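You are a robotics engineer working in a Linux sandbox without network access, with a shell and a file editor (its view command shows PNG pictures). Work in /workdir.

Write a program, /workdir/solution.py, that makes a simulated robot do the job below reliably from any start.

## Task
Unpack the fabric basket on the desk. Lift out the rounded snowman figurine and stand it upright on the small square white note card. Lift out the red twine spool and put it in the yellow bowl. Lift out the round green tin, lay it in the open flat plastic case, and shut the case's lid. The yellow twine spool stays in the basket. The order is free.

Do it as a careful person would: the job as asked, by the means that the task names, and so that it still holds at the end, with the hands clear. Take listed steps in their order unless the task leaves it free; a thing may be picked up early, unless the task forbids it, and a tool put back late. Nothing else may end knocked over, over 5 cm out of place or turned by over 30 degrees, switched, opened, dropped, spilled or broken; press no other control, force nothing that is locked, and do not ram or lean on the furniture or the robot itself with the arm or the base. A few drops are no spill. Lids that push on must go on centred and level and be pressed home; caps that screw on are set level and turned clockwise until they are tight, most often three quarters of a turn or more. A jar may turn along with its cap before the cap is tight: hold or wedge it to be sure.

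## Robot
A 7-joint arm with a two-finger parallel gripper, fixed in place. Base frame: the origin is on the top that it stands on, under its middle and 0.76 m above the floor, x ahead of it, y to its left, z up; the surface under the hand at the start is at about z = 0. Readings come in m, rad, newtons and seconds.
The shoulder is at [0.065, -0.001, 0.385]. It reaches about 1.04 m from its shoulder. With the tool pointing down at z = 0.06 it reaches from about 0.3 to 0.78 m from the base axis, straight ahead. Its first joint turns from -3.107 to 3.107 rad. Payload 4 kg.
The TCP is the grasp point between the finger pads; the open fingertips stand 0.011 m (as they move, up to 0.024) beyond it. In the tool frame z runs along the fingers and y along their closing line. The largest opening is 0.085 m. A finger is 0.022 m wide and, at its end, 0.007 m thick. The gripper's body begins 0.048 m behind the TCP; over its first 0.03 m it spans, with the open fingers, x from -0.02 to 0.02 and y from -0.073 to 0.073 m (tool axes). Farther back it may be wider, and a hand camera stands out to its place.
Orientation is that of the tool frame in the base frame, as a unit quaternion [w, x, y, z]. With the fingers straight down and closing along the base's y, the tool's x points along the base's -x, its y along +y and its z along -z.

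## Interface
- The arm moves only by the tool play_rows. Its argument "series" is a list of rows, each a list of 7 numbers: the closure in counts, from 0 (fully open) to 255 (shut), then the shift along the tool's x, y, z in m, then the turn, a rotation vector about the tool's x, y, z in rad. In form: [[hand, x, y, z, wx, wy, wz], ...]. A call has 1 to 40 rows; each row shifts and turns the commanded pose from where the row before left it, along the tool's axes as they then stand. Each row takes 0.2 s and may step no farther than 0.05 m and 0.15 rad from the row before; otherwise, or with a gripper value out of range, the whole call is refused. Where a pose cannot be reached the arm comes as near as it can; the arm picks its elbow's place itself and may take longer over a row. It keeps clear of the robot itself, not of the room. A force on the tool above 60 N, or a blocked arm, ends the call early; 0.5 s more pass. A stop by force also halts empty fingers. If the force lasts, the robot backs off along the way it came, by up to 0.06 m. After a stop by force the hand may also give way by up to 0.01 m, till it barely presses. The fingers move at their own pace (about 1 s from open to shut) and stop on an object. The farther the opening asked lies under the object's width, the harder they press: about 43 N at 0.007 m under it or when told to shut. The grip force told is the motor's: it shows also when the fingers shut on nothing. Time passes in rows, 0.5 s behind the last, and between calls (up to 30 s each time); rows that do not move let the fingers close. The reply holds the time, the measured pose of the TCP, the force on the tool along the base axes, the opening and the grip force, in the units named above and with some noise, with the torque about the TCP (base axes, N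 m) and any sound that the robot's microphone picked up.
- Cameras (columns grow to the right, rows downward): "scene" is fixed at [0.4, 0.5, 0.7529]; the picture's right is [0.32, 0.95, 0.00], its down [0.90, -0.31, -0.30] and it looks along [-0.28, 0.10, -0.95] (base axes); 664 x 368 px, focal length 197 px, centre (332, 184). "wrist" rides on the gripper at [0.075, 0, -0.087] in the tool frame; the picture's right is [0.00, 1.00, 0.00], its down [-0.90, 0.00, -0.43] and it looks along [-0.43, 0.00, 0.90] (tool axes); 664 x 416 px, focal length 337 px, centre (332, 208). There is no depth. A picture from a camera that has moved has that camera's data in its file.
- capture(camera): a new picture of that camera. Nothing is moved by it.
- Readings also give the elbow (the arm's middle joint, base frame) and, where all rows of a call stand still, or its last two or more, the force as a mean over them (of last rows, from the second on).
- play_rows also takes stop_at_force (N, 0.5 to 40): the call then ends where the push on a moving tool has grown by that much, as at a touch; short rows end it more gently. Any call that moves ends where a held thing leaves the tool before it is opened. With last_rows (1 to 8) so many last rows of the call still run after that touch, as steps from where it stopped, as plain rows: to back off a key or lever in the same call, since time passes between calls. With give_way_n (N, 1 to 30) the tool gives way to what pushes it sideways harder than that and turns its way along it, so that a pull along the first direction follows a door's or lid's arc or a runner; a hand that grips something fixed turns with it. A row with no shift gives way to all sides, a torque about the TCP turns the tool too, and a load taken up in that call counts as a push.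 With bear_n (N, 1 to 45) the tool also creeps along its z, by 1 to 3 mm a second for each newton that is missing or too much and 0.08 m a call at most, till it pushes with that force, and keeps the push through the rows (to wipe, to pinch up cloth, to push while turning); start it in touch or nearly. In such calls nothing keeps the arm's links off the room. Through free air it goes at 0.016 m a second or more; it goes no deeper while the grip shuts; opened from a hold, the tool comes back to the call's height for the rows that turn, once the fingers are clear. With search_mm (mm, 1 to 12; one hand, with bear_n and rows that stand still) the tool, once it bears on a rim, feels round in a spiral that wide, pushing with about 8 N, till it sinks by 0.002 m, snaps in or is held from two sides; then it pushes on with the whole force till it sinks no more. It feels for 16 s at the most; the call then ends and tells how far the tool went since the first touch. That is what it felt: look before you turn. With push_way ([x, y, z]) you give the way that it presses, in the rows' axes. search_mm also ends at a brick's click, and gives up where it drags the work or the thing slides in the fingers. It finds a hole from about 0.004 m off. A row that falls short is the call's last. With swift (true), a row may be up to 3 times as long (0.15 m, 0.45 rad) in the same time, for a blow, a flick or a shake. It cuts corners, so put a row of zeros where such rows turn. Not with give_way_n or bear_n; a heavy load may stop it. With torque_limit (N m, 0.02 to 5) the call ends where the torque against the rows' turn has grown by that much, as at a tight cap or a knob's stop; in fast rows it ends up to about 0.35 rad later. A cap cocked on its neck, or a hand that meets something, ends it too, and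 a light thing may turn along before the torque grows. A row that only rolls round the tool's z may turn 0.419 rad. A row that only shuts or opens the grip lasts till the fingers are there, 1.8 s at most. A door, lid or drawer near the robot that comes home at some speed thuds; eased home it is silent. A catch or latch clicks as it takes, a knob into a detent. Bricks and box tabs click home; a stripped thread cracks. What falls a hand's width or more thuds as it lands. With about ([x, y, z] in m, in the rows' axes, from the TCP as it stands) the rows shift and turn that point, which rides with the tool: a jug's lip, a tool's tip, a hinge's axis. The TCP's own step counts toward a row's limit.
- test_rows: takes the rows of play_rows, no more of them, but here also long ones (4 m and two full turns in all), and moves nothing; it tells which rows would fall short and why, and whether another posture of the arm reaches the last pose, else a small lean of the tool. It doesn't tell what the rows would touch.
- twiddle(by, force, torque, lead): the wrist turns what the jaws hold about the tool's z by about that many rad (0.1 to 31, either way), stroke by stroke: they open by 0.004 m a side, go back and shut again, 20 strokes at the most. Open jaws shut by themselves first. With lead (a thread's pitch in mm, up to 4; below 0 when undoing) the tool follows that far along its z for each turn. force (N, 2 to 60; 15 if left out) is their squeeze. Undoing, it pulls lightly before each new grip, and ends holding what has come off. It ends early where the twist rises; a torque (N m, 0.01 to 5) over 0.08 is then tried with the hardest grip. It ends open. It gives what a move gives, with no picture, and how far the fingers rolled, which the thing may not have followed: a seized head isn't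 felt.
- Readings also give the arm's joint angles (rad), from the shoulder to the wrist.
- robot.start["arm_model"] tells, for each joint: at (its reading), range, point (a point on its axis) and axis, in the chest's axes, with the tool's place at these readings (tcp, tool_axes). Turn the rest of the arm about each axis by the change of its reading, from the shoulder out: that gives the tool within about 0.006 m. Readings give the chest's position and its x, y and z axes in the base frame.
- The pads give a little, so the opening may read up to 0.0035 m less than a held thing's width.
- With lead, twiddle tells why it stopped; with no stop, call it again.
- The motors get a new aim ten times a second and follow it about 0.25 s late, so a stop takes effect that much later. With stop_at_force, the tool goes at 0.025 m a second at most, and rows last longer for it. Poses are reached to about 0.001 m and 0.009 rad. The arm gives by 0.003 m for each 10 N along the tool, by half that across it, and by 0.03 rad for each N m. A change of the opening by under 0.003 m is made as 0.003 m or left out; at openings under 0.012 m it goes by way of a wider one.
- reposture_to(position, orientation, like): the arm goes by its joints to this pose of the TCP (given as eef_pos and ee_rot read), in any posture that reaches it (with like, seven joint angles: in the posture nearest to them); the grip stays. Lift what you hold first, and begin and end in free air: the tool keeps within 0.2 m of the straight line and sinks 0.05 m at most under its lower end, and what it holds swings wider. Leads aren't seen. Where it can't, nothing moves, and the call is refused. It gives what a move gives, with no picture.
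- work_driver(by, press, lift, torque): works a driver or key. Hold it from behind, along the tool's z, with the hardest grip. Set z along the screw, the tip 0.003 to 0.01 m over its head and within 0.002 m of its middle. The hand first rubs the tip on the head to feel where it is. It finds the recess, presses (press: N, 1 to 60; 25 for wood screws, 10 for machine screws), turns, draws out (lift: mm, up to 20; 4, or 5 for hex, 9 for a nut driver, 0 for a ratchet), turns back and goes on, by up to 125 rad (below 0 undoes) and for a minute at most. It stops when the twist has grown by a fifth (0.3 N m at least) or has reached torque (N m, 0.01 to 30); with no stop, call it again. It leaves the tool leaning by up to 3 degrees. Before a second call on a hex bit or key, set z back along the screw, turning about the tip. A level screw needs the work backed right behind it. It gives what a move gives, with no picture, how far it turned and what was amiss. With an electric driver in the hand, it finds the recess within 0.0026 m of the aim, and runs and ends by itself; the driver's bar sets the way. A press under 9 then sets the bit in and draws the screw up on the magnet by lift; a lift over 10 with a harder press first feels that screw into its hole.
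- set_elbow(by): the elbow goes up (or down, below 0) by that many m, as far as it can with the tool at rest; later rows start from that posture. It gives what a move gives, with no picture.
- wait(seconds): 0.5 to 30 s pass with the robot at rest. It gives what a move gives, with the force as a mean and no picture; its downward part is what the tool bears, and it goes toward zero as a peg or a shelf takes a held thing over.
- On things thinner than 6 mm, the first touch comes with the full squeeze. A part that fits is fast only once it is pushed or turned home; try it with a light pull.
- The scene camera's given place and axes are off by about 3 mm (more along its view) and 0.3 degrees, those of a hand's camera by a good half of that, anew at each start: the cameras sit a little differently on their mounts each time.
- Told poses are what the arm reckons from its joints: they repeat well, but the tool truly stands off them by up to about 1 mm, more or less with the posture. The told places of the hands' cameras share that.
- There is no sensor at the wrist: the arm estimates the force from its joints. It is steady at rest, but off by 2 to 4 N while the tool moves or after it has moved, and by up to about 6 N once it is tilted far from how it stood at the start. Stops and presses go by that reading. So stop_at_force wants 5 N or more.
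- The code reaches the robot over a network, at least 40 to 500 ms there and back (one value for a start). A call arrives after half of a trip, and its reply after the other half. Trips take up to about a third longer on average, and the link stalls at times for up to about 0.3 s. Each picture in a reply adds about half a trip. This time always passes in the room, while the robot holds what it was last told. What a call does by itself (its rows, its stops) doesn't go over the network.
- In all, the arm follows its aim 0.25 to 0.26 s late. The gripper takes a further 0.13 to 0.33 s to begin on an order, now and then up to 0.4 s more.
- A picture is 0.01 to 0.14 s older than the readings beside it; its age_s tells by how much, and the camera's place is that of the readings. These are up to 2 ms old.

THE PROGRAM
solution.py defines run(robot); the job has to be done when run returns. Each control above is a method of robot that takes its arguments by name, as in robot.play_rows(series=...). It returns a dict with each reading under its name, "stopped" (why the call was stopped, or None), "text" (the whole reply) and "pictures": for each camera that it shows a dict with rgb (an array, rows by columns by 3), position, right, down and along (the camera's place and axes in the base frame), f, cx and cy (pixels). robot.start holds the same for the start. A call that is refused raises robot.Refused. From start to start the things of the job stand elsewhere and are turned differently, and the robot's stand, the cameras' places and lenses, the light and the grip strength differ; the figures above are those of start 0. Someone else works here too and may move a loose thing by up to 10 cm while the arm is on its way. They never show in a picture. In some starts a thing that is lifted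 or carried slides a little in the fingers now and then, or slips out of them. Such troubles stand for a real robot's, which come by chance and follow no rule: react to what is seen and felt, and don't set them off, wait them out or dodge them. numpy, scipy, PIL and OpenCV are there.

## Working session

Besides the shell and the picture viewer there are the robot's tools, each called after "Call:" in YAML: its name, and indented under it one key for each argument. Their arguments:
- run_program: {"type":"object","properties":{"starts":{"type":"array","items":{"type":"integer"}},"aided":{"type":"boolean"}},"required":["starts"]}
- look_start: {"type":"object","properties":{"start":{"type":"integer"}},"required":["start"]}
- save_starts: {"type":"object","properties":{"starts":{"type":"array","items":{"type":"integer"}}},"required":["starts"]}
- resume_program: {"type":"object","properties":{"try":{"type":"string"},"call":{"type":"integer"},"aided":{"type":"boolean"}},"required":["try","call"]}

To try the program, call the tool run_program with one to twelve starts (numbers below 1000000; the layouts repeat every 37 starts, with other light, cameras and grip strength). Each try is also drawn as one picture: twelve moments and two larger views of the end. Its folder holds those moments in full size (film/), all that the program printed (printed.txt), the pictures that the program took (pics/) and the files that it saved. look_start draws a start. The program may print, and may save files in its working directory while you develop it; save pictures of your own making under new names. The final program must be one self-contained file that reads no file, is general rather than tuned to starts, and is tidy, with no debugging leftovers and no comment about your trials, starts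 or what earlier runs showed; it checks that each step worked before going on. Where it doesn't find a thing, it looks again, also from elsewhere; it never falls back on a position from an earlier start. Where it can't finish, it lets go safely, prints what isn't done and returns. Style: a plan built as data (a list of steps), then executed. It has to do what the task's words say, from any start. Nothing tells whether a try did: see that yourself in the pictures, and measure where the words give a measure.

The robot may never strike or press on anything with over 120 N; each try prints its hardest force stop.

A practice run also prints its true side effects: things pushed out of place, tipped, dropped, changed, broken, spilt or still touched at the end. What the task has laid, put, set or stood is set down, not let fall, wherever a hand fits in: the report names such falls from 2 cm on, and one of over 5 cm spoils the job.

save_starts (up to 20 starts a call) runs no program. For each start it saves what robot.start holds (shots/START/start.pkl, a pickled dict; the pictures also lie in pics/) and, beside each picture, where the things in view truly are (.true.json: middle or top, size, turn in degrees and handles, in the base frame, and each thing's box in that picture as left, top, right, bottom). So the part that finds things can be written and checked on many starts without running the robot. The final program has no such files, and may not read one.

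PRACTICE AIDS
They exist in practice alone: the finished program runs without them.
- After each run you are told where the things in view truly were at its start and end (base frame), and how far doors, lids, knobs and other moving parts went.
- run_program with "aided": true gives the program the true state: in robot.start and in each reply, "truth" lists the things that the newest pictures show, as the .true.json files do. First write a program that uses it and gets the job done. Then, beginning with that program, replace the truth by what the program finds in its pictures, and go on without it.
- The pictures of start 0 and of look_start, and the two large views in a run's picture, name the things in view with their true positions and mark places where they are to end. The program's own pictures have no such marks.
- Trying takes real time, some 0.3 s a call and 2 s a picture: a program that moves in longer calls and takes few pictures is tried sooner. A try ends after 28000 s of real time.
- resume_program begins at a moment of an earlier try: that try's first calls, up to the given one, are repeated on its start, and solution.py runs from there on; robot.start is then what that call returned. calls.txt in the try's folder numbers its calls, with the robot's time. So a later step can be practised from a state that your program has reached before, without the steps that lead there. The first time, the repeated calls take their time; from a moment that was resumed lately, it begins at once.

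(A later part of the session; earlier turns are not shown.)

```bash
cd /workdir && cat src/b_shapes.py
```

```text
# ---------------------------------------------------------------- what things look like, and the room they take

@dataclass(frozen=True)
class Mark:
    """Points where a picture should show a cue, give or take the play: an edge along the tangents, or a colour."""
    cue: str
    points: np.ndarray
    tangents: np.ndarray = None
    weight: float = 1.0
    play: float = 0.0


@dataclass(frozen=True)
class Grain:
    """How a shape is searched for: in tiles, by steps within them, and the score from which it counts as seen."""
    tile: float
    step: float
    sure: float


@dataclass(frozen=True)
class Basket:
    """At: the middle of its rim."""
    at: np.ndarray
    yaw: float
    name, grain = "basket", Grain(0.2, 0.0125, 0.33)
    HALF = np.array([0.114, 0.097])
    POWER = 3.3
    DEPTH = 0.159

    @property
    def floor(self):
        return self.at[2] - self.DEPTH

    @property
    def axes(self):
        return heading(self.yaw + np.array([0, np.pi / 2]))

    def guesses(self, ground):
        return [Basket(level(ground, self.DEPTH + stack), deg(yaw))
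                for stack in (0.01, 0.04) for yaw in range(0, 180, 30)]

    def variants(self, step):
        return [replace(self, yaw=self.yaw + way * step / 0.06) for way in (0, -1, 1)]

    def marks(self, eye):
        spokes = heading(turns(48) + 0.06)[:, :2]
        spokes = spokes / np.linalg.norm(spokes, self.POWER, axis=1, keepdims=True)
        marks = []
        for wall in (-0.002, 0.002):
            points = self.at + spokes * (self.HALF + wall) @ self.axes
            tangents = unit(np.roll(points, -1, axis=0) - np.roll(points, 1, axis=0))
            marks += [Mark("edge", points[part], tangents[part], play=0.0015) for part in np.split(np.arange(48), 3)]
        return marks

    def outside(self, points):
        """How far the points lie outside the rim, seen from above."""
        parts = np.abs((points - self.at) @ self.axes.T) / self.HALF + 1e-6
        size = np.linalg.norm(parts, self.POWER, axis=-1, keepdims=True)
        return (size[..., 0] - 1) / np.linalg.norm((parts / size) ** (self.POWER - 1) / self.HALF, axis=-1)

    def gaps(self, points):
        out, height = self.outside(points), points[:, 2] - self.floor
        lining = np.interp(height, [0, 0.035, 0.07, 0.12, self.DEPTH], [-0.016, -0.003, 0.001, 0.001, -0.002])
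        return corner_gap(np.maximum(lining - out, out - 0.012), height - self.DEPTH)


@dataclass(frozen=True)
class Card:
    at: np.ndarray
    yaw: float
    name, grain = "note card", Grain(0.15, 0.005, 0.45)
    LENGTH, WIDTH = 0.065, 0.045

    @property
    def seat(self):
        return self.at

    def bears(self, thing):
        return thing.upright and apart(thing.at, self.at) < 0.012

    def guesses(self, ground):
        return [Card(level(ground, 0.0), deg(yaw)) for yaw in range(0, 180, 15)]

    def variants(self, step):
        return [replace(self, yaw=self.yaw + way * step / 0.025) for way in (0, -1, 1)]

    def marks(self, eye):
        sides = rectangle(self.at, self.yaw, self.LENGTH, self.WIDTH, 0.003, 10)
        face = self.at + square(1, 0.5)[:, :2] * (0.022, 0.012) @ heading(self.yaw + np.array([0, np.pi / 2]))
        return [Mark("paler", *side) for side in sides] + [Mark("blank", face, weight=1.5)]


@dataclass(frozen=True)
class Case:
    """At: the middle of its foot. Yaw points from the hinge to the catch. Lid: how far it is open, if known."""
    at: np.ndarray
    yaw: float
    lid: float = None
    name, grain = "case", Grain(0.2, 0.0125, 0.33)
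    LENGTH, WIDTH, HEIGHT, CORNER = 0.33, 0.22, 0.05, 0.025
    HINGE_Z, LID_LENGTH, LID_REACH, LID_HALF = 0.052, 0.338, 0.2275, 0.006

    @property
    def front(self):
        return heading(self.yaw)

    @property
    def along(self):
        return heading(self.yaw + np.pi / 2)

    @property
    def hinge(self):
        return self.at - self.front * (self.WIDTH / 2 + 0.001) + UP * self.HINGE_Z

    @property
    def seat(self):
        return self.at + 0.012 * self.front + 0.016 * UP

    def bears(self, thing):
        offsets = np.abs([self.along, self.front] @ (thing.at - self.at)) + thing.kind.radius
        return (offsets < (self.LENGTH / 2, self.WIDTH / 2)).all() and thing.outline()[:, 2].max() < self.HEIGHT

    def guesses(self, ground):
        return [Case(level(ground, 0.0), deg(yaw)) for yaw in range(0, 180, 10)]

    def lid_axes(self, angle):
        """The way from the hinge to the lid's free edge, and the normal of its outer face."""
        return self.front * np.cos(angle) + UP * np.sin(angle), UP * np.cos(angle) - self.front * np.sin(angle)

    def variants(self, step):
        turned = [replace(self, yaw=self.yaw + way * step / 0.15) for way in (0, -1, 1)]
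        if self.lid is None:
            return turned
        return turned + [replace(self, lid=max(0.0, self.lid + way * step / 0.1)) for way in (-1, 1)]

    def marks(self, eye):
        rim = rectangle(self.at + UP * self.HEIGHT, self.yaw, self.WIDTH, self.LENGTH, self.CORNER, 14)
        foot = rectangle(self.at + UP * 0.003, self.yaw, 0.21, 0.322, self.CORNER, 6)
        marks = [Mark("edge", *side) for side in rim] + [Mark("edge", *map(np.vstack, zip(*foot)))]
        return marks if self.lid is None else marks + self.lid_marks()

    def lid_marks(self):
        out, half = self.lid_axes(self.lid)[0], self.along * self.LID_LENGTH / 2
        sides = [stroke(self.hinge + end + out * 0.03, self.hinge + end + out * 0.2, 12) for end in (half, -half)]
        free = self.hinge + out * self.LID_REACH
        return [Mark("edge", *edge, 0.7) for edge in (*sides, stroke(free - 0.85 * half, free + 0.85 * half, 20))]

    def gaps(self, points):
        out, normal = self.lid_axes(self.lid)
        local = (points - self.hinge - out * self.LID_REACH / 2) @ np.column_stack([self.along, out, normal])
        beyond = np.abs(local) - (self.LID_LENGTH / 2, self.LID_REACH / 2, self.LID_HALF)
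        lid = np.linalg.norm(np.maximum(beyond, 0), axis=1) + np.minimum(beyond.max(axis=1), 0)
        local = (points - self.at) @ np.column_stack([self.along, self.front])
        wall = np.abs((np.abs(local) - (self.LENGTH / 2, self.WIDTH / 2)).max(axis=1)) - 0.003
        return np.minimum(lid, corner_gap(wall, points[:, 2] - self.HEIGHT))


@dataclass(frozen=True)
class Kind:
    """A round thing, by heights along its axis and radii. It is held at hold_at, where it is hold_width wide."""
    name: str
    radius: float
    height: float
    balls: tuple = ()
    drums: tuple = ()
    rings: tuple = ()
    paint: tuple = ()
    hold_at: float = 0.0
    hold_width: float = 0.0
    opening: float = 0.0

    def girth(self, heights):
        radii = [np.sqrt(np.maximum(r ** 2 - (heights - z) ** 2, 0)) for z, r in self.balls]
        radii += [r * ((heights > low) & (heights < high)) for low, high, r in self.drums]
        return np.max([np.zeros_like(heights), *radii], axis=0)


SNOWMAN = Kind("snowman", 0.03, 0.144,
               balls=((0.0305, 0.0282), (0.074, 0.025), (0.111, 0.02)),
               drums=((0.0, 0.004, 0.02), (0.091, 0.093, 0.019), (0.125, 0.1275, 0.0205), (0.1275, 0.145, 0.0125)),
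               paint=(("brown", 0.04, 0.0268), ("brown", 0.092, 0.0192)),
               hold_at=0.11, hold_width=0.041, opening=0.064)
RED_SPOOL = Kind("red spool", 0.024, 0.062,
                 drums=((0.0, 0.063, 0.0115), (0.007, 0.0565, 0.0243)),
                 paint=(("red", 0.0565, 0.018), ("red", 0.03, 0.0245)),
                 hold_at=0.042, hold_width=0.047, opening=0.067)
YELLOW_SPOOL = replace(RED_SPOOL, name="yellow spool", paint=(("yellow", 0.0565, 0.018), ("yellow", 0.03, 0.0245)))
TIN = Kind("tin", 0.0345, 0.024,
           drums=((0.0, 0.017, 0.0335), (0.017, 0.024, 0.0345)), rings=((0.024, 0.023),),
           paint=(("green", 0.024, 0.0318), ("green", 0.02, 0.0347), ("white", 0.024, 0.019)),
           hold_at=0.024, hold_width=0.068, opening=0.082)
BOWL = Kind("bowl", 0.06, 0.051, rings=((0.052, 0.0583),),
            paint=(("yellow", 0.045, 0.051), ("yellow", 0.03, 0.042)))


@dataclass(frozen=True)
class Thing:
    """At: the middle of its foot."""
    kind: Kind
    at: np.ndarray
    axis: np.ndarray = field(default_factory=UP.copy)
    grain = Grain(0.048, 0.004, 0.36)

    @property
    def name(self):
        return self.kind.name

    @property
    def upright(self):
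        return self.axis[2] > 0.9

    def station(self, z):
        return self.at + self.axis * z

    def into(self, pose):
        """The same thing, told in the tool's axes."""
        return replace(self, at=(self.at - pose.at) @ pose.axes, axis=self.axis @ pose.axes)

    def out_of(self, pose):
        return replace(self, at=pose.place(self.at), axis=pose.axes @ self.axis)

    def guesses(self, ground):
        return [replace(self, at=ground, axis=UP)]

    def variants(self, step):
        return [self]

    def shown(self, points, eye):
        """Which of the points the thing itself does not hide from the eye."""
        steps = np.arange(0.002, self.kind.height + 0.02, 0.003)[:, None, None]
        way = points + steps * unit(eye - points) - self.at
        heights = way @ self.axis
        radii = np.sqrt(np.maximum((way ** 2).sum(axis=-1) - heights ** 2, 0))
        return (radii > self.kind.girth(heights) - 0.0002).all(axis=0)

    def marks(self, eye):
        kind, marks = self.kind, []
        edges = [circle(self.station(z), unit(eye - self.station(z)), r) for z, r in kind.balls]
        edges += [circle(self.station(z), self.axis, r) for z, r in kind.rings]
        for low, high, r in kind.drums:
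            edges += [circle(self.station(z), self.axis, r) for z in (low, high)]
            side = unit(np.cross(self.axis, eye - self.at) + 1e-9) * r
            edges += [stroke(self.station(low) + way * side, self.station(high) + way * side, 5) for way in (-1, 1)]
        for points, tangents in edges:
            seen = self.shown(points, eye)
            share = (np.linalg.norm(np.cross(tangents, unit(eye - points)), axis=1) * seen)[1:]
            length = share @ np.linalg.norm(np.diff(points, axis=0), axis=1)
            if seen.sum() > 2 and length > 0.01:
                marks.append(Mark("edge", points[seen], tangents[seen], length))
        total = sum(mark.weight for mark in marks)
        patches = {}
        for colour, z, r in kind.paint:
            points = circle(self.station(z), self.axis, r, 16)[0]
            patches.setdefault(colour, []).extend(points[self.shown(points, eye)])
        return marks + [Mark(colour, np.array(points), None, 0.5 * total / len(patches))
                        for colour, points in patches.items() if len(points) > 2]

    def outline(self):
        heights = np.linspace(0.001, self.kind.height - 0.001, 13)
        radii = self.kind.girth(heights)
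        return np.vstack([circle(self.station(z), self.axis, r, 16)[0] for z, r in zip(heights, radii)])

    def gaps(self, points):
        heights = (points - self.at) @ self.axis
        radii = np.linalg.norm(np.cross(points - self.at, self.axis), axis=1)
        return corner_gap(radii - self.kind.radius, np.maximum(heights - self.kind.height, -heights))


@dataclass(frozen=True)
class Bowl(Thing):
    grain = Grain(0.2, 0.008, 0.33)

    @property
    def seat(self):
        return self.at + 0.008 * UP

    def bears(self, thing):
        return apart(thing.station(thing.kind.height / 2), self.at) < 0.035

    def guesses(self, ground):
        return [replace(self, at=level(ground, 0.0))]
```

```bash
cd /workdir && cat src/c_see.py src/d_arm.py
```

```text
# ---------------------------------------------------------------- finding things in pictures

WAYS = 16
UNSEEN = 0.15


def ramp(values, low, high):
    return np.clip((values - low) / (high - low), 0, 1)


def blurred(image, sigma):
    return cv2.GaussianBlur(image, (0, 0), sigma)


def slopes(image):
    return (cv2.Sobel(image, cv2.CV_32F, *way, scale=0.125) for way in ((1, 0), (0, 1)))


class View:
    """One picture, read as maps of cues between 0 and 1. What the given outlines cover counts as unseen."""

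    def __init__(self, picture, covers=()):
        self.eye = np.array(picture["position"], dtype=float)
        self.axes = np.column_stack([picture[name] for name in ("right", "down", "along")])
        self.focal, self.centre = picture["f"], np.array([picture["cx"], picture["cy"]]) - 0.5
        self.logs = np.log(blurred(picture["rgb"].astype(np.float32), 0.7) + 8)
        self.blind = np.zeros(self.logs.shape[:2], np.uint8)
        for points in covers:
            pixels = self.project(points[(points - self.eye) @ self.axes[:, 2] > 0.01])
            cv2.fillConvexPoly(self.blind, cv2.convexHull(pixels.round().astype(np.int32)), 1)
        self.blind = cv2.dilate(self.blind, np.ones((9, 9), np.uint8))
        self.blind[[0, 1, -2, -1]] = self.blind[:, [0, 1, -2, -1]] = 1
        self.maps = {}

    def project(self, points):
        return self.pixels((points - self.eye) @ self.axes)

    def pixels(self, local):
        return self.centre + self.focal * local[..., :2] / np.maximum(local[..., 2:], 1e-3)

    def sees(self, points):
        column, row = np.clip(self.project(points).round(), 0, np.array(self.blind.shape[::-1]) - 1).astype(int).T
        return self.blind[row, column] == 0

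    def cue(self, name):
        """The cue's maps: one for a colour, one for each direction of an edge."""
        red, green, blue = cv2.split(self.logs)
        warm, yellow, light = red - green, green - blue, (red + green + blue) / 3
        ways = [(np.float32(np.cos(angle)), np.float32(np.sin(angle))) for angle in turns(WAYS)]
        if name == "edge":
            gx, gy = slopes(cv2.merge([light, warm, yellow]))
            scale = 2.5 * blurred(np.sqrt((gx ** 2 + gy ** 2).sum(axis=2)), 2.5) + 0.012
            across = [np.sqrt(((c * gy - s * gx) ** 2).sum(axis=2)) for c, s in ways[:WAYS // 2]]
            return [ramp((across[i] - across[i - WAYS // 4]) / scale, 0, 1) for i in range(WAYS // 2)]
        if name == "paler":
            gx, gy = slopes(blurred(yellow + warm, 0.8))
            scale = 2.0 * blurred(np.hypot(gx, gy), 2.5) + 0.004
            return [ramp((c * gy - s * gx - np.abs(c * gx + s * gy)) / scale, 0, 1) for c, s in ways]
        colours = {
            "red": lambda: ramp(warm - yellow / 2, 0.3, 0.5),
            "brown": lambda: ramp(warm - yellow / 2, 0.1, 0.25),
            "green": lambda: ramp(np.minimum(-warm, yellow), 0.03, 0.15),
            "yellow": lambda: ramp(yellow - warm, 0.35, 0.6),
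            "white": lambda: ramp(np.hypot(warm, yellow), 0.35, 0.2) * ramp(light - blurred(light, 15), -0.25, -0.05),
        }
        if name == "blank":
            return [colours["white"]() * ramp(blurred(np.hypot(*slopes(light)), 2.0), 0.025, 0.01)]
        return [colours[name]()]

    def layers(self, name, slack):
        """The cue's maps in one tall picture, widened so that a mark may be off by slack pixels."""
        if (name, 0) not in self.maps:
            self.maps[name, 0] = np.vstack([np.where(self.blind, np.float32(UNSEEN), m) for m in self.cue(name)])
        if (name, slack) not in self.maps:
            disc = cv2.getStructuringElement(cv2.MORPH_ELLIPSE, (2 * slack + 1, 2 * slack + 1))
            self.maps[name, slack] = blurred(cv2.dilate(self.maps[name, 0], disc), 0.5 * slack)
        return self.maps[name, slack]

    def match(self, marks, shifts, step):
        """How well the marks show at each shift: a geometric mean, so that every mark has to."""
        rows, columns = self.blind.shape
        moves, total = (shifts @ self.axes)[:, None], 0.0
        for mark in marks:
            local = (mark.points - self.eye) @ self.axes
            play = 0.0 if mark.tangents is None else mark.play + 0.6 * step
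            slack = min(4, int(play * self.focal / max(local[:, 2].mean(), 0.05) + 0.3))
            layers = self.layers(mark.cue, slack)
            pixels = np.clip(self.pixels(local + moves), 0, (columns - 1, rows - 1)).astype(np.float32)
            if mark.tangents is not None:
                du, dv = (self.project(mark.points + 1e-3 * mark.tangents) - self.pixels(local)).T
                pixels[..., 1] += rows * (np.round(np.arctan2(dv, du) * WAYS / (2 * np.pi)) % (len(layers) // rows))
            values = cv2.remap(layers, pixels, None, cv2.INTER_LINEAR)
            total = total + mark.weight * np.log(values.mean(axis=1) + 0.05)
        return np.exp(total / sum(mark.weight for mark in marks)) - 0.05


@dataclass(frozen=True, order=True)
class Fit:
    score: float
    shape: object = field(compare=False)

    @property
    def sure(self):
        return self.score >= self.shape.grain.sure


def best_shift(shape, views, shifts, step):
    scores = np.mean([view.match(shape.marks(view.eye), shifts, step) for view in views], axis=0)
    return Fit(float(scores.max()), replace(shape, at=shape.at + shifts[scores.argmax()]))


def refine(shape, views, step=0.003, height_too=False):
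    """The best fit near the shape, by ever finer shifts and turns."""
    while True:
        shifts = square(2 * step, step, (0.0, -3 * step, 3 * step) if height_too else (0.0,))
        fit = max(best_shift(variant, views, shifts, step) for variant in shape.variants(step))
        if step < 0.0006:
            return fit
        shape, step = fit.shape, 0.6 * step


def search(shape, views, centre, radius, ground):
    """The best fit of such a shape within about the radius of the centre. Ground tells what it would stand on."""
    grain = shape.grain
    spots = [ground(centre + shift) for shift in square(radius, grain.tile)
             if np.linalg.norm(shift) < radius + 0.7 * grain.tile]
    shifts = square(min(radius, grain.tile / 2), grain.step)
    rough = [best_shift(guess, views, shifts, grain.step) for spot in spots for guess in shape.guesses(spot)]
    starts = []
    for fit in sorted(rough, reverse=True):
        if len(starts) < 5 and sum(apart(fit.shape.at, other.at) < 2.5 * grain.step for other in starts) < 2:
            starts.append(fit.shape)
    return max(refine(start, views, 0.6 * grain.step, isinstance(shape, Basket)) for start in starts)


def with_lid(case, view, before):
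    """The case with its hinge's side and its lid's angle. The side stays as it was before, if that is known."""
    yaws = [case.yaw, case.yaw + np.pi]
    if before is not None:
        yaws = [min(yaws, key=lambda yaw: abs(wrap(yaw - before.yaw)))]
    options = [Case(case.at, yaw, deg(lid)) for yaw in yaws for lid in range(0 if before else 20, 92, 2)]
    likeliest = max(options, key=lambda option: view.match(option.lid_marks(), np.zeros((1, 3)), 0.004)[0])
    return refine(likeliest, [view], 0.002).shape


# ---------------------------------------------------------------- moving the arm

TRAVEL_Z = 0.35
LIGHT_TOUCH = 7


class Arm:
    """The robot's controls in terms of poses. Every move is checked for arrival and for a lost load."""

    def __init__(self, robot):
        self.robot = robot
        self.state = robot.start
        self.opening = FULL_OPEN
        self.load = None
        self.clicks = 0
        self.eye_shift, self.centre_shift = np.zeros(2), np.zeros(2)

    @property
    def at(self):
        return np.array(self.state["eef_pos"], dtype=float)

    @property
    def axes(self):
        return Rotation.from_quat(np.roll(self.state["ee_rot"], -1)).as_matrix()

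    @property
    def pose(self):
        _, y, z = self.axes.T
        yaw = bearing(y) + np.pi / 2
        return Pose(self.at, yaw, float(np.arctan2(z @ heading(yaw), -z[2])))

    @property
    def width(self):
        return self.state["grip_width"]

    @property
    def closure(self):
        return int(round((FULL_OPEN - self.opening) / FULL_OPEN * 255))

    def load_points(self):
        return self.load.outline() if self.load else np.zeros((0, 3))

    def play(self, rows, **options):
        self.state = self.robot.play_rows(series=rows, **options)
        self.clicks += "click" in self.state["text"]
        if self.load and ("left the tool" in self.state["text"] or self.width < self.load.kind.hold_width - 0.015):
            name, self.load = self.load.name, None
            raise Trouble(f"the {name} slipped out of the fingers")

    def feel(self, poses, step, force):
        """Goes through the poses, and tells whether a touch of that force ended the move."""
        path = trace([self.pose, *poses], step)
        for first in range(0, len(path), 40):
            at, axes, rows = self.at, self.axes, []
            for pose in path[first:first + 40]:
                shift, turn = axes.T @ (pose.at - at), Rotation.from_matrix(axes.T @ pose.axes).as_rotvec()
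                shift *= 0.049 / max(np.linalg.norm(shift), 0.049)
                turn *= 0.149 / max(np.linalg.norm(turn), 0.149)
                rows.append([self.closure, *shift.tolist(), *turn.tolist()])
                at, axes = at + axes @ shift, axes @ Rotation.from_rotvec(turn).as_matrix()
            self.play(rows, **({"stop_at_force": force} if force else {}))
            if "out of reach" in self.state["text"] and np.linalg.norm(self.at - at) > 0.004:
                raise Trouble("a pose was out of the arm's reach")
            if self.state["stopped"]:
                return True
        return False

    def move(self, *poses, step=0.04, guard=None):
        if self.feel(poses, step, guard) or np.linalg.norm(self.at - poses[-1].at) > 0.006:
            raise Trouble("the hand met something on its way")

    def jaws(self, opening):
        self.opening = opening
        self.play([[self.closure, 0, 0, 0, 0, 0, 0]])

    def rise(self):
        """Straight up to the height of travel, or as near to it as the arm reaches."""
        ladder = [self.pose.raised(z) for z in np.arange(TRAVEL_Z, self.at[2] + 0.005, -0.01)]
        top = next((pose for pose in ladder if np.linalg.norm(pose.wrist - SHOULDER) < WRIST_RANGE[1]), None)
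        if top:
            self.move(top)

    def travel(self, pose):
        """Takes the empty hand to a pose high above the desk. It goes by the joints, so the elbow stays up."""
        self.rise()
        quaternion = np.roll(Rotation.from_matrix(pose.axes).as_quat(), 1)
        like = [azimuth(pose.wrist), 0.3, 0.0, 1.5, 0.0, 1.3, float(pose.roll)]
        try:
            self.state = self.robot.reposture_to(position=pose.at.tolist(), orientation=quaternion.tolist(), like=like)
        except self.robot.Refused:
            self.move(pose)
        if np.linalg.norm(self.at - pose.at) > 0.006:
            raise Trouble("the arm did not get to where it was sent")

    def view(self, picture, mask_load=True):
        """A picture of the hand's camera, with the mount's error taken out and fingers and load masked."""
        finger, pose = finger_points(round(self.width, 3)), self.pose
        parts = [part * (1, side, 1) for side in (-1, 1)
                 for part in (finger[finger[:, 2] > -0.03], finger[finger[:, 2] < -0.02])]
        if self.load and mask_load:
            parts.append(self.load_points())
        eye = picture["position"] + self.eye_shift @ [picture["right"], picture["down"]]
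        cx, cy = self.centre_shift + (picture["cx"], picture["cy"])
        return View({**picture, "position": eye, "cx": cx, "cy": cy}, [pose.place(part) for part in parts])

    def picture(self, camera):
        return self.robot.capture(camera=camera)["pictures"][camera]

    def look(self):
        return self.view(self.picture("wrist"))
```

```bash
cd /workdir && cat src/e_job.py
```

```text
# ---------------------------------------------------------------- keeping track of the desk

EYE_Z = 0.47
WORK_AREA = (np.array([0.4, 0.0, 0.0]), 0.5)

BASKET, CARD, CASE, YELLOW_BOWL = Basket(UP, 0.0), Card(UP, 0.0), Case(UP, 0.0), Bowl(BOWL, UP)
PACKED = [Thing(kind, UP) for kind in (TIN, RED_SPOOL, YELLOW_SPOOL, SNOWMAN)]


class Desk:
    """Finds things with the cameras, and remembers where each was last seen in this run."""

    def __init__(self, arm):
        self.arm = arm
        self.seen = {}
        pictures = arm.robot.start["pictures"]
        self.overview = [View(pictures["scene"]), arm.view(pictures["wrist"])]

    @property
    def basket(self):
        return self.seen[BASKET.name]

    def note(self, shape):
        self.seen[shape.name] = shape
        return shape

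    def obstacles(self, *but):
        return [shape for name, shape in self.seen.items() if name not in (CARD.name, *but)]

    def ground(self, point):
        """The point of the basket's floor, of the bowl, of the case or of the desk that lies under this one."""
        basket, bowl, case = (self.seen.get(shape.name) for shape in (BASKET, YELLOW_BOWL, CASE))
        if basket and basket.outside(point) < 0.02:
            return level(point, basket.floor)
        if bowl and apart(point, bowl.at) < BOWL.radius:
            return level(point, bowl.seat[2])
        if case and (np.abs([case.along, case.front] @ (point - case.at)) < (case.LENGTH / 2, case.WIDTH / 2)).all():
            return level(point, case.seat[2])
        return level(point, 0.0)

    def search(self, shape, view, centre, radius):
        return search(shape, [view], centre, radius, self.ground)

    def look_down(self, spot, height=EYE_Z, yaw=None):
        """A view from above the spot, with the wrist on the basket's side. None if the arm does not reach there."""
        if yaw is None:
            basket = self.seen.get(BASKET.name)
            outward = basket and apart(spot, basket.at) > 0.1
            yaw = bearing(spot - basket.at) if outward else azimuth(spot) + np.pi / 2
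        poses = [viewpoint(level(spot, height), yaw + turn) for turn in swings(20) if abs(turn) < deg(110)]
        pose = next((pose for pose in poses if pose.in_reach), None)
        if pose is None:
            return None
        self.arm.travel(pose)
        return self.arm.look()

    def leads(self, shape):
        """Spots to look from: where it was last seen, where the overview hints at, and then all round."""
        if shape.name in self.seen:
            yield self.seen[shape.name].at
        centre, radius = WORK_AREA if shape.name == BASKET.name else (self.basket.at, 0.4)
        hint = search(shape, self.overview, centre, radius, self.ground)
        if shape.name == BASKET.name:
            yield hint.shape.at
            yield from (SHOULDER + 0.42 * heading(turn) for turn in deg([0, 30, -30, 60, -60]))
            return
        yield self.within_sight(hint)
        for turn in swings(45):
            yield centre + 0.22 * heading(bearing(hint.shape.at - centre) + turn)

    def within_sight(self, fit):
        """The spot over a fit, drawn towards the basket where the fit is too doubtful to send the hand far out."""
        offset = level(fit.shape.at - self.basket.at, 0.0)
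        return self.basket.at + offset * min(1.0, (0.38 if fit.sure else 0.24) / np.linalg.norm(offset))

    def locate(self, shape):
        """Looks for the shape from one spot after another, and from above it once it shows."""
        for spot in self.leads(shape):
            for _ in range(3):
                view = self.look_down(spot)
                if view is None:
                    break
                fit = self.search(shape, view, spot, 0.3)
                closer = fit.shape.at if shape.name == BASKET.name else self.within_sight(fit)
                if fit.sure and apart(closer, spot) < 0.05:
                    if isinstance(shape, Case):
                        return self.note(with_lid(fit.shape, view, self.seen.get(CASE.name)))
                    return self.note(fit.shape)
                if fit.score < 0.8 * shape.grain.sure or apart(closer, spot) < 0.05:
                    break
                spot = closer
        raise Trouble(f"the {shape.name} was not found")

    def contents(self, view, names):
        """The named things that the view shows in the basket."""
        fits = [self.search(thing, view, self.basket.at, 0.085) for thing in PACKED if thing.name in names]
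        return [fit.shape for fit in fits if fit.sure and self.basket.outside(fit.shape.at) < 0]

    def survey_basket(self):
        """Finds the basket and its things. Opposite views tell the camera's error, a view from aside the heights."""
        self.seen.clear()
        middle = self.locate(BASKET).at
        yaw, out = azimuth(middle) + np.pi / 2, heading(azimuth(middle))
        pictures = []
        for spot, turn in ((middle + 0.09 * out, 0.0), (middle, 0.0), (middle, np.pi)):
            self.arm.travel(viewpoint(level(spot, EYE_Z), yaw + turn))
            pictures.append((self.arm.picture("wrist"), self.arm.state))
        views = [self.arm.view(picture, state=state) for picture, state in pictures]
        things = self.contents(views[1], [thing.name for thing in PACKED])
        if len(things) < 2:
            raise Trouble("the basket's things were not seen")
        things = [refine(thing, views[:2], height_too=True).shape for thing in things]
        error = np.median([refine(thing, views[1:2]).shape.at - refine(thing, views[2:]).shape.at
                           for thing in things], axis=0) / 2
        self.arm.correct_camera(error @ views[1].axes[:, :2], views[1].focal / (EYE_Z - things[0].at[2]))
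        views = [self.arm.view(picture, state=state) for picture, state in pictures]
        floor = np.median([refine(thing, views, height_too=True).shape.at[2] for thing in things])
        self.note(refine(replace(self.basket, at=level(middle, floor + Basket.DEPTH)), views).shape)
        for thing in things:
            self.note(refine(replace(thing, at=level(thing.at, floor)), views).shape)
        self.overview = [View(self.arm.picture("scene")), *self.overview, *views[1:]]

    def confirm(self, shape, view, radius=0.11):
        """Where the view shows the shape now, or None. A faint match counts only where it was seen before."""
        old = self.seen[shape.name]
        here = refine(replace(old, lid=None) if isinstance(old, Case) else old, [view])
        if not here.sure:
            elsewhere = self.search(shape, view, old.at, radius)
            if elsewhere.sure:
                here = elsewhere
            elif here.score < 0.75 * shape.grain.sure or apart(here.shape.at, old.at) > 0.005:
                return None
        new = here.shape
        if isinstance(old, Case):
            new = Case(new.at, old.yaw + wrap(2 * (new.yaw - old.yaw)) / 2, old.lid)
        if isinstance(old, Basket):
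            new = replace(new, at=level(new.at, old.at[2]))
        return self.note(new)

    def find_thing(self, kind):
        """Takes a fresh look at the thing. In the basket, that goes for the basket and its other things too."""
        packed = [thing.name for thing in PACKED
                  if thing.name not in self.seen or self.basket.outside(self.seen[thing.name].at) < 0]
        if kind.name in packed:
            for yaw in azimuth(self.basket.at) + deg([-90, 90]):
                view = self.look_down(self.basket.at, yaw=yaw)
                if view and self.confirm(BASKET, view):
                    found = {thing.name: self.note(thing) for thing in self.contents(view, packed)}
                    if kind.name in found:
                        return found[kind.name]
        return self.locate(Thing(kind, UP))


# ---------------------------------------------------------------- planning grips and ways

def plan_grasp(thing, obstacles):
    """The grasp of an upright thing that keeps hand and thing farthest from everything, on the way in and out."""
    hand, options = hand_points(thing.kind.opening), []
    for yaw, pitch in product(deg(range(-180, 180, 3)), deg(range(-16, 13, 4))):
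        grasp = Pose(thing.station(thing.kind.hold_at), yaw, pitch)
        if grasp.in_reach and grasp.backed_to(TRAVEL_Z).in_reach:
            way = [grasp.backed(by) for by in np.arange(0.0, 0.2, 0.02)]
            room = min(0.011, clearance(way, hand, obstacles))
            options.append((room - 0.004 * abs(pitch) - 0.001 * abs(grasp.roll), room, way))
    for _, room, way in sorted(options, key=lambda option: -option[0]):
        if room > 0 and clearance(way[1:], thing.into(way[0]).outline(), obstacles) > 0.003:
            return way[0]
    raise Trouble(f"there is no room to take hold of the {thing.name}")


def plan_way(start, goal, points, obstacles):
    """A way to the goal that keeps the points clear: up as little as needed, across, and down."""
    for z in np.arange(max(start.at[2], goal.at[2]), 0.42, 0.02):
        way = [start.raised(z), goal.raised(z)]
        if all(pose.in_reach for pose in way) and clearance(trace(way), points, obstacles) > 0.022:
            return [*way, goal]
    return None


def plan_overlook(start, view, place, points, desk):
    """The way to a pose on the basket's side of the place, from which the camera sees it past the load."""
    marks = np.vstack([mark.points for mark in replace(place, **({"lid": None} if place is CASE else {})).marks(view.eye)])
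    marks = np.vstack([marks + shift for shift in square(0.02, 0.02)[::2]])
    farthest, options = apart(place.at, desk.basket.at) + 0.03, []
    for turn, shift, z in product(swings(20), square(0.15, 0.03), {start.at[2], max(start.at[2], 0.335)}):
        pose = Pose(level(place.at, z) + shift, start.yaw + turn, start.pitch)
        if pose.in_reach and max(apart(pose.at, desk.basket.at), apart(pose.eye, desk.basket.at)) < farthest:
            shown = view.sees(start.place((marks - pose.at) @ pose.axes)).mean()
            cost = 0.04 * abs(pose.roll - start.roll) + 0.5 * apart(pose.eye, place.at) + 0.3 * z
            options.append((cost - shown, pose))
    for _, pose in sorted(options, key=lambda option: option[0])[:60]:
        way = plan_way(start, pose, points, desk.obstacles())
        if way:
            return way
    raise Trouble(f"there is no way to the {place.name}")


def plan_setting(start, load, seat, desk, but):
    """The way to the pose above the seat, and the pose that stands the load on it with most room for the hand."""
    hand, options = hand_points(load.kind.opening), []
    for turn in swings(10):
        pose = Pose(np.zeros(3), start.yaw + turn, start.pitch)
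        pose = pose.shifted(seat - pose.place(load.at))
        if pose.in_reach and pose.raised(start.at[2]).in_reach:
            shaft = [pose.raised(z) for z in np.arange(pose.at[2], TRAVEL_Z, 0.025)]
            room = min(0.03, clearance(shaft, hand, desk.obstacles(but)))
            options.append((0.003 * abs(pose.roll - start.roll) - room, room, pose))
    for _, room, pose in sorted(options, key=lambda option: option[0]):
        way = room > 0.004 and plan_way(start, pose.raised(start.at[2]), np.vstack([hand, load.outline()]), desk.obstacles())
        if way:
            return way, pose
    raise Trouble(f"there is no room to set the {load.name} down")


def lid_pose(case, basket, angle, gap=0.0, reach=0.2):
    """The shut fingers' tips at the lid's outer face, the camera on the basket's side."""
    side = 1 if case.front @ (basket.at - case.at) > 0 else -1
    lean = deg(np.interp(angle, deg([0, 45, 80]), [-10, 0, 12]))
    pose = Pose(np.zeros(3), bearing(side * case.front), -side * lean)
    out, normal = case.lid_axes(angle)
    tips = case.hinge + reach * out + normal * (case.LID_HALF + gap + 0.011 * abs(pose.axes[:, 0] @ normal))
    return pose.shifted(tips - 0.024 * pose.axes[:, 2])


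# ---------------------------------------------------------------- the job

class Job:
    def __init__(self, robot):
        self.arm = Arm(robot)
        self.desk = Desk(self.arm)
        self.grasp = None
        self.way_out = None
        self.doubted = set()

    def survey(self):
        self.desk.survey_basket()

    def find(self, place):
        self.desk.locate(place)
        self.doubted.discard(place.name)

    def transfer(self, kind, place):
        if place.name in self.doubted or place.name not in self.desk.seen:
            self.find(place)
        thing = self.desk.find_thing(kind)
        if not self.desk.seen[place.name].bears(thing):
            self.pick(thing)
            self.put(place)
            self.check(kind, place)

    def pick(self, thing):
        arm, desk, kind = self.arm, self.desk, thing.kind
        clear_z = desk.basket.at[2] + 0.045
        arm.jaws(kind.opening)
        for _ in range(3):
            grasp = plan_grasp(thing, desk.obstacles(kind.name))
            arm.travel(grasp.backed_to(TRAVEL_Z))
            self.way_out = grasp.backed_to(max(clear_z, grasp.at[2] + 0.09))
            arm.move(self.way_out)
            planned, thing = thing, desk.confirm(thing, arm.look())
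            if thing is None:
                raise Trouble(f"the {kind.name} is not where it was seen")
            if apart(thing.at, planned.at) < 0.004:
                break
        else:
            raise Trouble(f"the {kind.name} was not seen in the same place twice")
        grasp = grasp.shifted(level(thing.at - planned.at, 0.0) / 2)
        arm.move(grasp.backed(0.05), guard=LIGHT_TOUCH)
        thing = desk.confirm(thing, arm.look(), 0.05)
        if thing is None or apart(thing.at, grasp.at) > 0.006:
            raise Trouble(f"the {kind.name} has moved")
        arm.move(grasp, guard=LIGHT_TOUCH)
        arm.jaws(0.0)
        if abs(arm.width - kind.hold_width) > 0.007:
            raise Trouble(f"the fingers did not close on the {kind.name}")
        self.grasp = grasp
        arm.load = replace(thing, at=level(grasp.at, thing.at[2])).into(grasp)
        arm.move(grasp.shifted(0.01 * UP), grasp.backed_to(clear_z - 0.008 + kind.hold_at), step=0.025)
        self.way_out = None
        del desk.seen[kind.name]

    def sight(self, place):
        """Carries the load to where the camera sees the place, and tells where the place is now."""
        arm, desk = self.arm, self.desk
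        view, old = arm.look(), desk.seen[place.name]
        points = np.vstack([hand_points(arm.load.kind.opening), arm.load_points()])
        for shift in [np.zeros(3), *(0.07 * heading(turns(4)))]:
            arm.move(*plan_overlook(arm.pose, view, replace(old, at=old.at + shift), points, desk), step=0.03)
            view = arm.look()
            if desk.confirm(place, view):
                return desk.seen[place.name]
        self.doubted.add(place.name)
        raise Trouble(f"the {place.name} is not where it was seen")

    def put(self, place):
        arm, desk = self.arm, self.desk
        for _ in range(3):
            target = self.sight(place)
            way, pose = plan_setting(arm.pose, arm.load, target.seat, desk, BOWL.name if place is YELLOW_BOWL else None)
            arm.move(*way, step=0.03)
            self.way_out = way[-1]
            arm.move(pose.shifted(0.07 * UP), step=0.03)
            picture = arm.picture("wrist")
            again = desk.search(place, arm.view(picture), target.at, 0.11)
            if not again.sure or apart(again.shape.at, target.at) < 0.01:
                self.touch_down(pose.shifted(-self.slide(picture)))
                return
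            desk.confirm(place, arm.view(picture))
            self.back_out()
        raise Trouble(f"the {place.name} was not seen in the same place twice")

    def slide(self, picture):
        """How far the load has slid in the fingers, as the picture shows."""
        arm = self.arm
        held = arm.load.out_of(arm.pose)
        fit = refine(held, [arm.view(picture, mask_load=False)], height_too=True)
        slide = fit.shape.at - held.at
        if not fit.sure or np.linalg.norm(slide) < 0.004:
            return np.zeros(3)
        arm.load = fit.shape.into(arm.pose)
        return slide

    def touch_down(self, pose):
        """Lowers the load until it stands, lets go, and rises."""
        arm = self.arm
        if arm.feel([pose.shifted(0.015 * UP)], 0.01, LIGHT_TOUCH) and arm.at[2] > pose.at[2] + 0.02:
            raise Trouble(f"the {arm.load.name} met something above its place")
        if not arm.feel([pose.shifted(-0.022 * UP)], 0.003, 6):
            raise Trouble(f"the {arm.load.name} found nothing to stand on")
        thing, arm.load = arm.load.out_of(arm.pose), None
        self.desk.note(replace(thing, at=self.desk.ground(thing.at), axis=UP))
        arm.jaws(thing.kind.opening)
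        self.back_out()

    def back_out(self):
        if self.way_out is not None:
            self.arm.move(self.way_out, step=0.025)
            self.way_out = None

    def check(self, kind, place):
        """Looks from aside whether the thing rests on its place."""
        desk = self.desk
        self.arm.jaws(FULL_OPEN)
        at = desk.seen[kind.name].at
        aside = 0.13 if place is CARD else 0.0
        view = desk.look_down(at + aside * unit(level(desk.basket.at - at, 0.0)), yaw=bearing(at - desk.basket.at))
        thing = view and desk.confirm(Thing(kind, UP), view)
        if thing:
            desk.confirm(place, view)
        if not thing or not desk.seen[place.name].bears(thing):
            self.doubted.add(place.name)
            raise Trouble(f"the {kind.name} does not rest on its place")

    def shut_lid(self):
        arm, desk = self.arm, self.desk
        arm.jaws(FULL_OPEN)
        case = desk.locate(CASE)
        arm.jaws(0.0)
        clicks, first = arm.clicks, lid_pose(case, desk.basket, case.lid, 0.018)
        arm.travel(first.raised(TRAVEL_Z).shifted(0.1 * heading(first.yaw)))
        self.way_out = first.backed_to(TRAVEL_Z)
        arm.move(self.way_out)
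        arm.move(first, guard=LIGHT_TOUCH)
        arc = [lid_pose(case, desk.basket, angle) for angle in np.linspace(case.lid, deg(4.5), 16)]
        self.way_out = arc[-1].raised(TRAVEL_Z)
        arm.move(*arc, step=0.01, guard=15)
        for force in (12, 20, 30, 40):
            arm.feel([lid_pose(case, desk.basket, 0.0, -0.006 - 0.0004 * force, 0.19)], 0.002, force)
            latched = arm.clicks > clicks
            arm.move(lid_pose(case, desk.basket, deg(5), 0.0, 0.19))
            if latched:
                break
        self.back_out()
        if not latched:
            raise Trouble("the lid's catch did not click")
        desk.note(replace(case, lid=0.0))

    def recover(self):
        """After trouble: gets the hand clear, and puts a load back where it was taken from."""
        arm = self.arm
        if arm.load is None and self.way_out is not None:
            arm.jaws(max(arm.width, 0.0))
        self.back_out()


@dataclass(frozen=True)
class Step:
    what: str
    action: object
    arguments: tuple = ()
    needs: tuple = ()


SURVEY = Step("find the basket and its things", Job.survey)
STOW_TIN = Step("lay the tin in the case", Job.transfer, (TIN, CASE), (SURVEY,))
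PLAN = [
    SURVEY,
    Step("find the case", Job.find, (CASE,), (SURVEY,)),
    Step("find the bowl", Job.find, (YELLOW_BOWL,), (SURVEY,)),
    Step("stand the snowman on the note card", Job.transfer, (SNOWMAN, CARD), (SURVEY,)),
    Step("put the red spool in the bowl", Job.transfer, (RED_SPOOL, YELLOW_BOWL), (SURVEY,)),
    STOW_TIN,
    Step("shut the case's lid", Job.shut_lid, (), (STOW_TIN,)),
]
```

```bash
cd /workdir && cat dev/spy.py; cat tools/lib.py; cat tools/t.py; cat tools/ps.py; cat tools/mv.py; cat tools/data.py; ls runs; ls runs/010_* | head -30
```

```text
class Spy:
    def __init__(self, robot):
        self._r = robot; self.start = robot.start; self.Refused = robot.Refused; self.n = 0
        self.truth = list(robot.start.get('truth', [])); self.last = robot.start
        self.pics = [dict(n=0, tag='start', cam=c, pic=p, truth=robot.start.get('truth'), state={k: v for k, v in robot.start.items() if k not in ('pictures', 'truth')}) for c, p in robot.start['pictures'].items()]
        self.tag = ''; self.lines = []
    def __getattr__(self, name):
        f = getattr(self._r, name)
        def call(**kw):
            rep = f(**kw); self.n += 1
            if name == 'capture':
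                self.truth = rep.get('truth', [])
                self.pics.append(dict(n=self.n, tag=self.tag, cam=kw['camera'], pic=rep['pictures'][kw['camera']], truth=rep.get('truth'), state={k: v for k, v in self.last.items() if k not in ('pictures', 'truth')}))
                self.lines.append('%d capture %s' % (self.n, self.tag))
            elif name != 'test_rows':
                self.last = rep
                extra = [l for l in rep['text'].split('\n') if l.split(':')[0] not in ('time_s', 'eef_pos', 'ee_rot', 'wrist_force', 'moment', 'grip_width', 'grip_force', 'joint angles', 'elbow', 'chest position', 'chest axes') and not l.startswith('joints allow')]
                self.lines.append('%d %s %s t=%s p=%s F=%s w=%s g=%s q=%s %s' % (self.n, name[:4], self.tag, rep['time_s'], rep['eef_pos'], rep['wrist_force'], rep['grip_width'], rep['grip_force'], np.round(rep['joint angles'], 1).tolist(), ' | '.join(e[:110] for e in extra)))
            return rep
        return call
    def note(self, *a):
        self.lines.append('    # ' + ' '.join(str(x) for x in a))
    def save(self):
        pickle.dump(self.pics, open('pics.pkl', 'wb')); open('trace.txt', 'w').write('\n'.join(self.lines) + '\n')
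import sys,time; sys.path.insert(0,'/workdir/tools')
from data import *
import os
for f in sorted(glob.glob('/workdir/src/[a-e]_*.py')): exec(compile(open(f).read(),f,'exec'))
def pose_of(s):
    R=Rotation.from_quat(np.roll(s['ee_rot'],-1)).as_matrix(); x,y,z=R.T; yaw=bearing(y)+np.pi/2
    return Pose(np.array(s['eef_pos']),yaw,float(np.arctan2(z@heading(yaw),-z[2])))
def mkview(e,extra=()):
    p=pose_of(e['state']); F=finger_points(round(e['state']['grip_width'],3))
    if e['cam']=='scene': return View(e['pic'])
    return View(e['pic'],[p.place(x*m) for m in ((1,1,1),(1,-1,1)) for x in (F[F[:,2]>-0.03],F[F[:,2]<-0.02])]+list(extra))
foot=lambda t:np.array([*t['centre'][:2],t['foot_top_z'][0]])
def true_shapes(e):
    o={}
    for t in e['truth'] or []:
        n=t['name']
        if n=='fabric basket': o['basket']=Basket(level(t['centre'],.196),deg(t['yaw']))
        if n=='note card': o['note card']=Card(level(t['centre'],0.0005),deg(t['yaw']+90))
        if n=='glazed bowl': o['bowl']=Thing(BOWL,foot(t))
        if n=='snowman figurine': o['snowman']=Thing(SNOWMAN,foot(t))
        if n=='ring tin': o['tin']=Thing(TIN,foot(t))
        if n=='project case' and 'centre' in t or n=='project case' and 'case' not in o:
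            l=tr(e,'project case lid'); o['case']=Case(level(t.get('centre',t.get('top')),0),deg(t['yaw']-90),deg(l[0]['now']) if l else None)
    sp=sorted(tr(e,'twine spool'),key=lambda t:-t['centre'][1])
    if len(sp)==2: o['red spool']=Thing(RED_SPOOL,foot(sp[0])); o['yellow spool']=Thing(YELLOW_SPOOL,foot(sp[1]))
    return o
def draw(e,shapes,col=(255,0,255),im=None,k=1):
    v=mkview(e)
    if im is None:
        im=e['pic']['rgb'].copy(); im[v.blind>0]//=2; im=cv2.resize(im,None,fx=k,fy=k,interpolation=cv2.INTER_CUBIC)
    for s in shapes:
        for m in s.marks(v.eye):
            for p in v.project(m.points):
                if np.abs(p).max()<5000: cv2.circle(im,tuple(((p+.5)*k*16-8).astype(int).tolist()),14,col if m.tangents is not None else (0,255,255),-1,cv2.LINE_AA,4)
    return im
import sys,glob,re
# usage: t.py RUNGLOB regex [fields: p F w q x] [maxlines]
f=sys.argv[3] if len(sys.argv)>3 else 'pwx'; mx=int(sys.argv[4]) if len(sys.argv)>4 else 40; n=0
for d in sorted(sum([glob.glob('/workdir/runs/'+g) for g in sys.argv[1].split(',')],[])):
    s=d.split('start')[-1]
    for l in open(d+'/trace.txt'):
        l=l.rstrip()
        if ' capture ' in l or not re.search(sys.argv[2],l): continue
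        m=re.match(r'(\d+) (\w+) (.*?) t=(\S+) p=(\[.*?\]) F=(\[.*?\]) w=(\S+) g=(\S+) q=(\[.*?\]) ?(.*)',l)
        if m:
            x=re.sub(r'mean force[^|]*','',m[10]); x=re.sub(r'the force on the tool changed[^|]*','FORCE',x); x=re.sub(r'out of reach, approached as far as the arm can: row \d+ ','REACH',x)
            o='%s %s %s'%(s,m[1],m[3][:18])+(' t'+m[4] if 't' in f else '')+(' '+m[5].replace(' ','') if 'p' in f else '')+(' F'+m[6].replace(' ','') if 'F' in f else '')+(' w'+m[7] if 'w' in f else '')+(' q'+m[9].replace(' ','') if 'q' in f else '')+(' '+x[:70] if 'x' in f else '')
        else: o=s+' '+l.strip()[:200]
        print(o); n+=1
        if n>=mx: sys.exit()
import sys,pickle,cv2,numpy as np,re,glob
def sheet(items,out='view/s.jpg',cols=3,scale=1.0):
    ims=[]
    for lab,im in items:
        c=np.zeros((416,664,3),np.uint8); c[:im.shape[0],:im.shape[1]]=im[:416,:664,::-1]
        cv2.putText(c,lab,(5,24),0,0.8,(255,0,255),2); ims.append(c)
    while len(ims)%cols: ims.append(np.zeros_like(ims[0]))
    M=np.vstack([np.hstack(ims[i:i+cols]) for i in range(0,len(ims),cols)])
    cv2.imwrite(out,cv2.resize(M,None,fx=scale,fy=scale,interpolation=cv2.INTER_AREA),[1,90])
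if __name__=='__main__':
    items=[]
    for d in sorted(sum([glob.glob('runs/'+g) for g in sys.argv[1].split(',')],[])):
        for e in pickle.load(open(d+'/pics.pkl','rb')):
            lab='%s %d %s %s'%(d.split('start')[1],e['n'],e['tag'],e['cam'])
            if re.search(sys.argv[2],lab): items.append((lab.replace(' wrist',''),e['pic']['rgb']))
    print(len(items))
    sheet(items[:36],cols=int(sys.argv[3]) if len(sys.argv)>3 else 4,scale=float(sys.argv[4]) if len(sys.argv)>4 else 0.6)
import pickle,sys,glob,numpy as np
for d in sorted(sum([glob.glob('runs/'+g) for g in sys.argv[1].split(',')],[])):
    last={}; print('==',d)
    for e in pickle.load(open(d+'/pics.pkl','rb')):
        for t in e['truth'] or []:
            if 'centre' not in t or t['name'] in ('pocket folder','grey curtain','project case lid'): continue
            c=np.array(t['centre']); L=last.setdefault(t['name'],[])
            if t['name']=='twine spool' and len(L)<2 and all(np.linalg.norm(c-l)>0.05 for l in L) or not L: L.append(c); continue
            i=int(np.argmin([np.linalg.norm(c-l) for l in L])) if t['name']=='twine spool' and min(np.linalg.norm(c-l) for l in L)<0.02 else int(np.argmax([l[1] for l in L]))
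            if np.linalg.norm(c-L[i])>0.0025:
                held=e['state']['grip_force']>5 and np.linalg.norm(c-e['state']['eef_pos'])<0.07
                if not held and not e['tag'].startswith('placed0'): print('  ',e['n'],e['tag'],t['name'],L[i],'->',c,t.get('tilt'))
                L[i]=c
import pickle,glob,re,numpy as np,sys
sys.path.insert(0,'/workdir/tools')
def entries(g,pat='.'):
    for d in sorted(sum([glob.glob('/workdir/runs/'+x) for x in g.split(',')],[])):
        try: L=pickle.load(open(d+'/pics.pkl','rb'))
        except Exception: continue
        for e in L:
            e['run']=d.split('/')[-1]; e['lab']='%s %d %s %s'%(d.split('start')[-1],e['n'],e['tag'],e['cam'])
            if re.search(pat,e['lab']): yield e
def tr(e,name): return [t for t in e['truth'] or [] if t['name']==name]
002_start1
004_start3
005_start3
006_start3
007_start3
008_start3
009_start14
009_start17
009_start20
009_start8
010_start37
010_start38
010_start41
010_start42
010_start43
010_start46
010_start48
010_start49
010_start52
010_start54
runs/010_start37:
calls.txt
film
film.png
pics
pics.pkl
printed.txt
solution.py
trace.txt

runs/010_start38:
calls.txt
film
film.png
pics
pics.pkl
printed.txt
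solution.py
trace.txt

runs/010_start41:
calls.txt
film
film.png
pics
pics.pkl
printed.txt
solution.py
trace.txt
```

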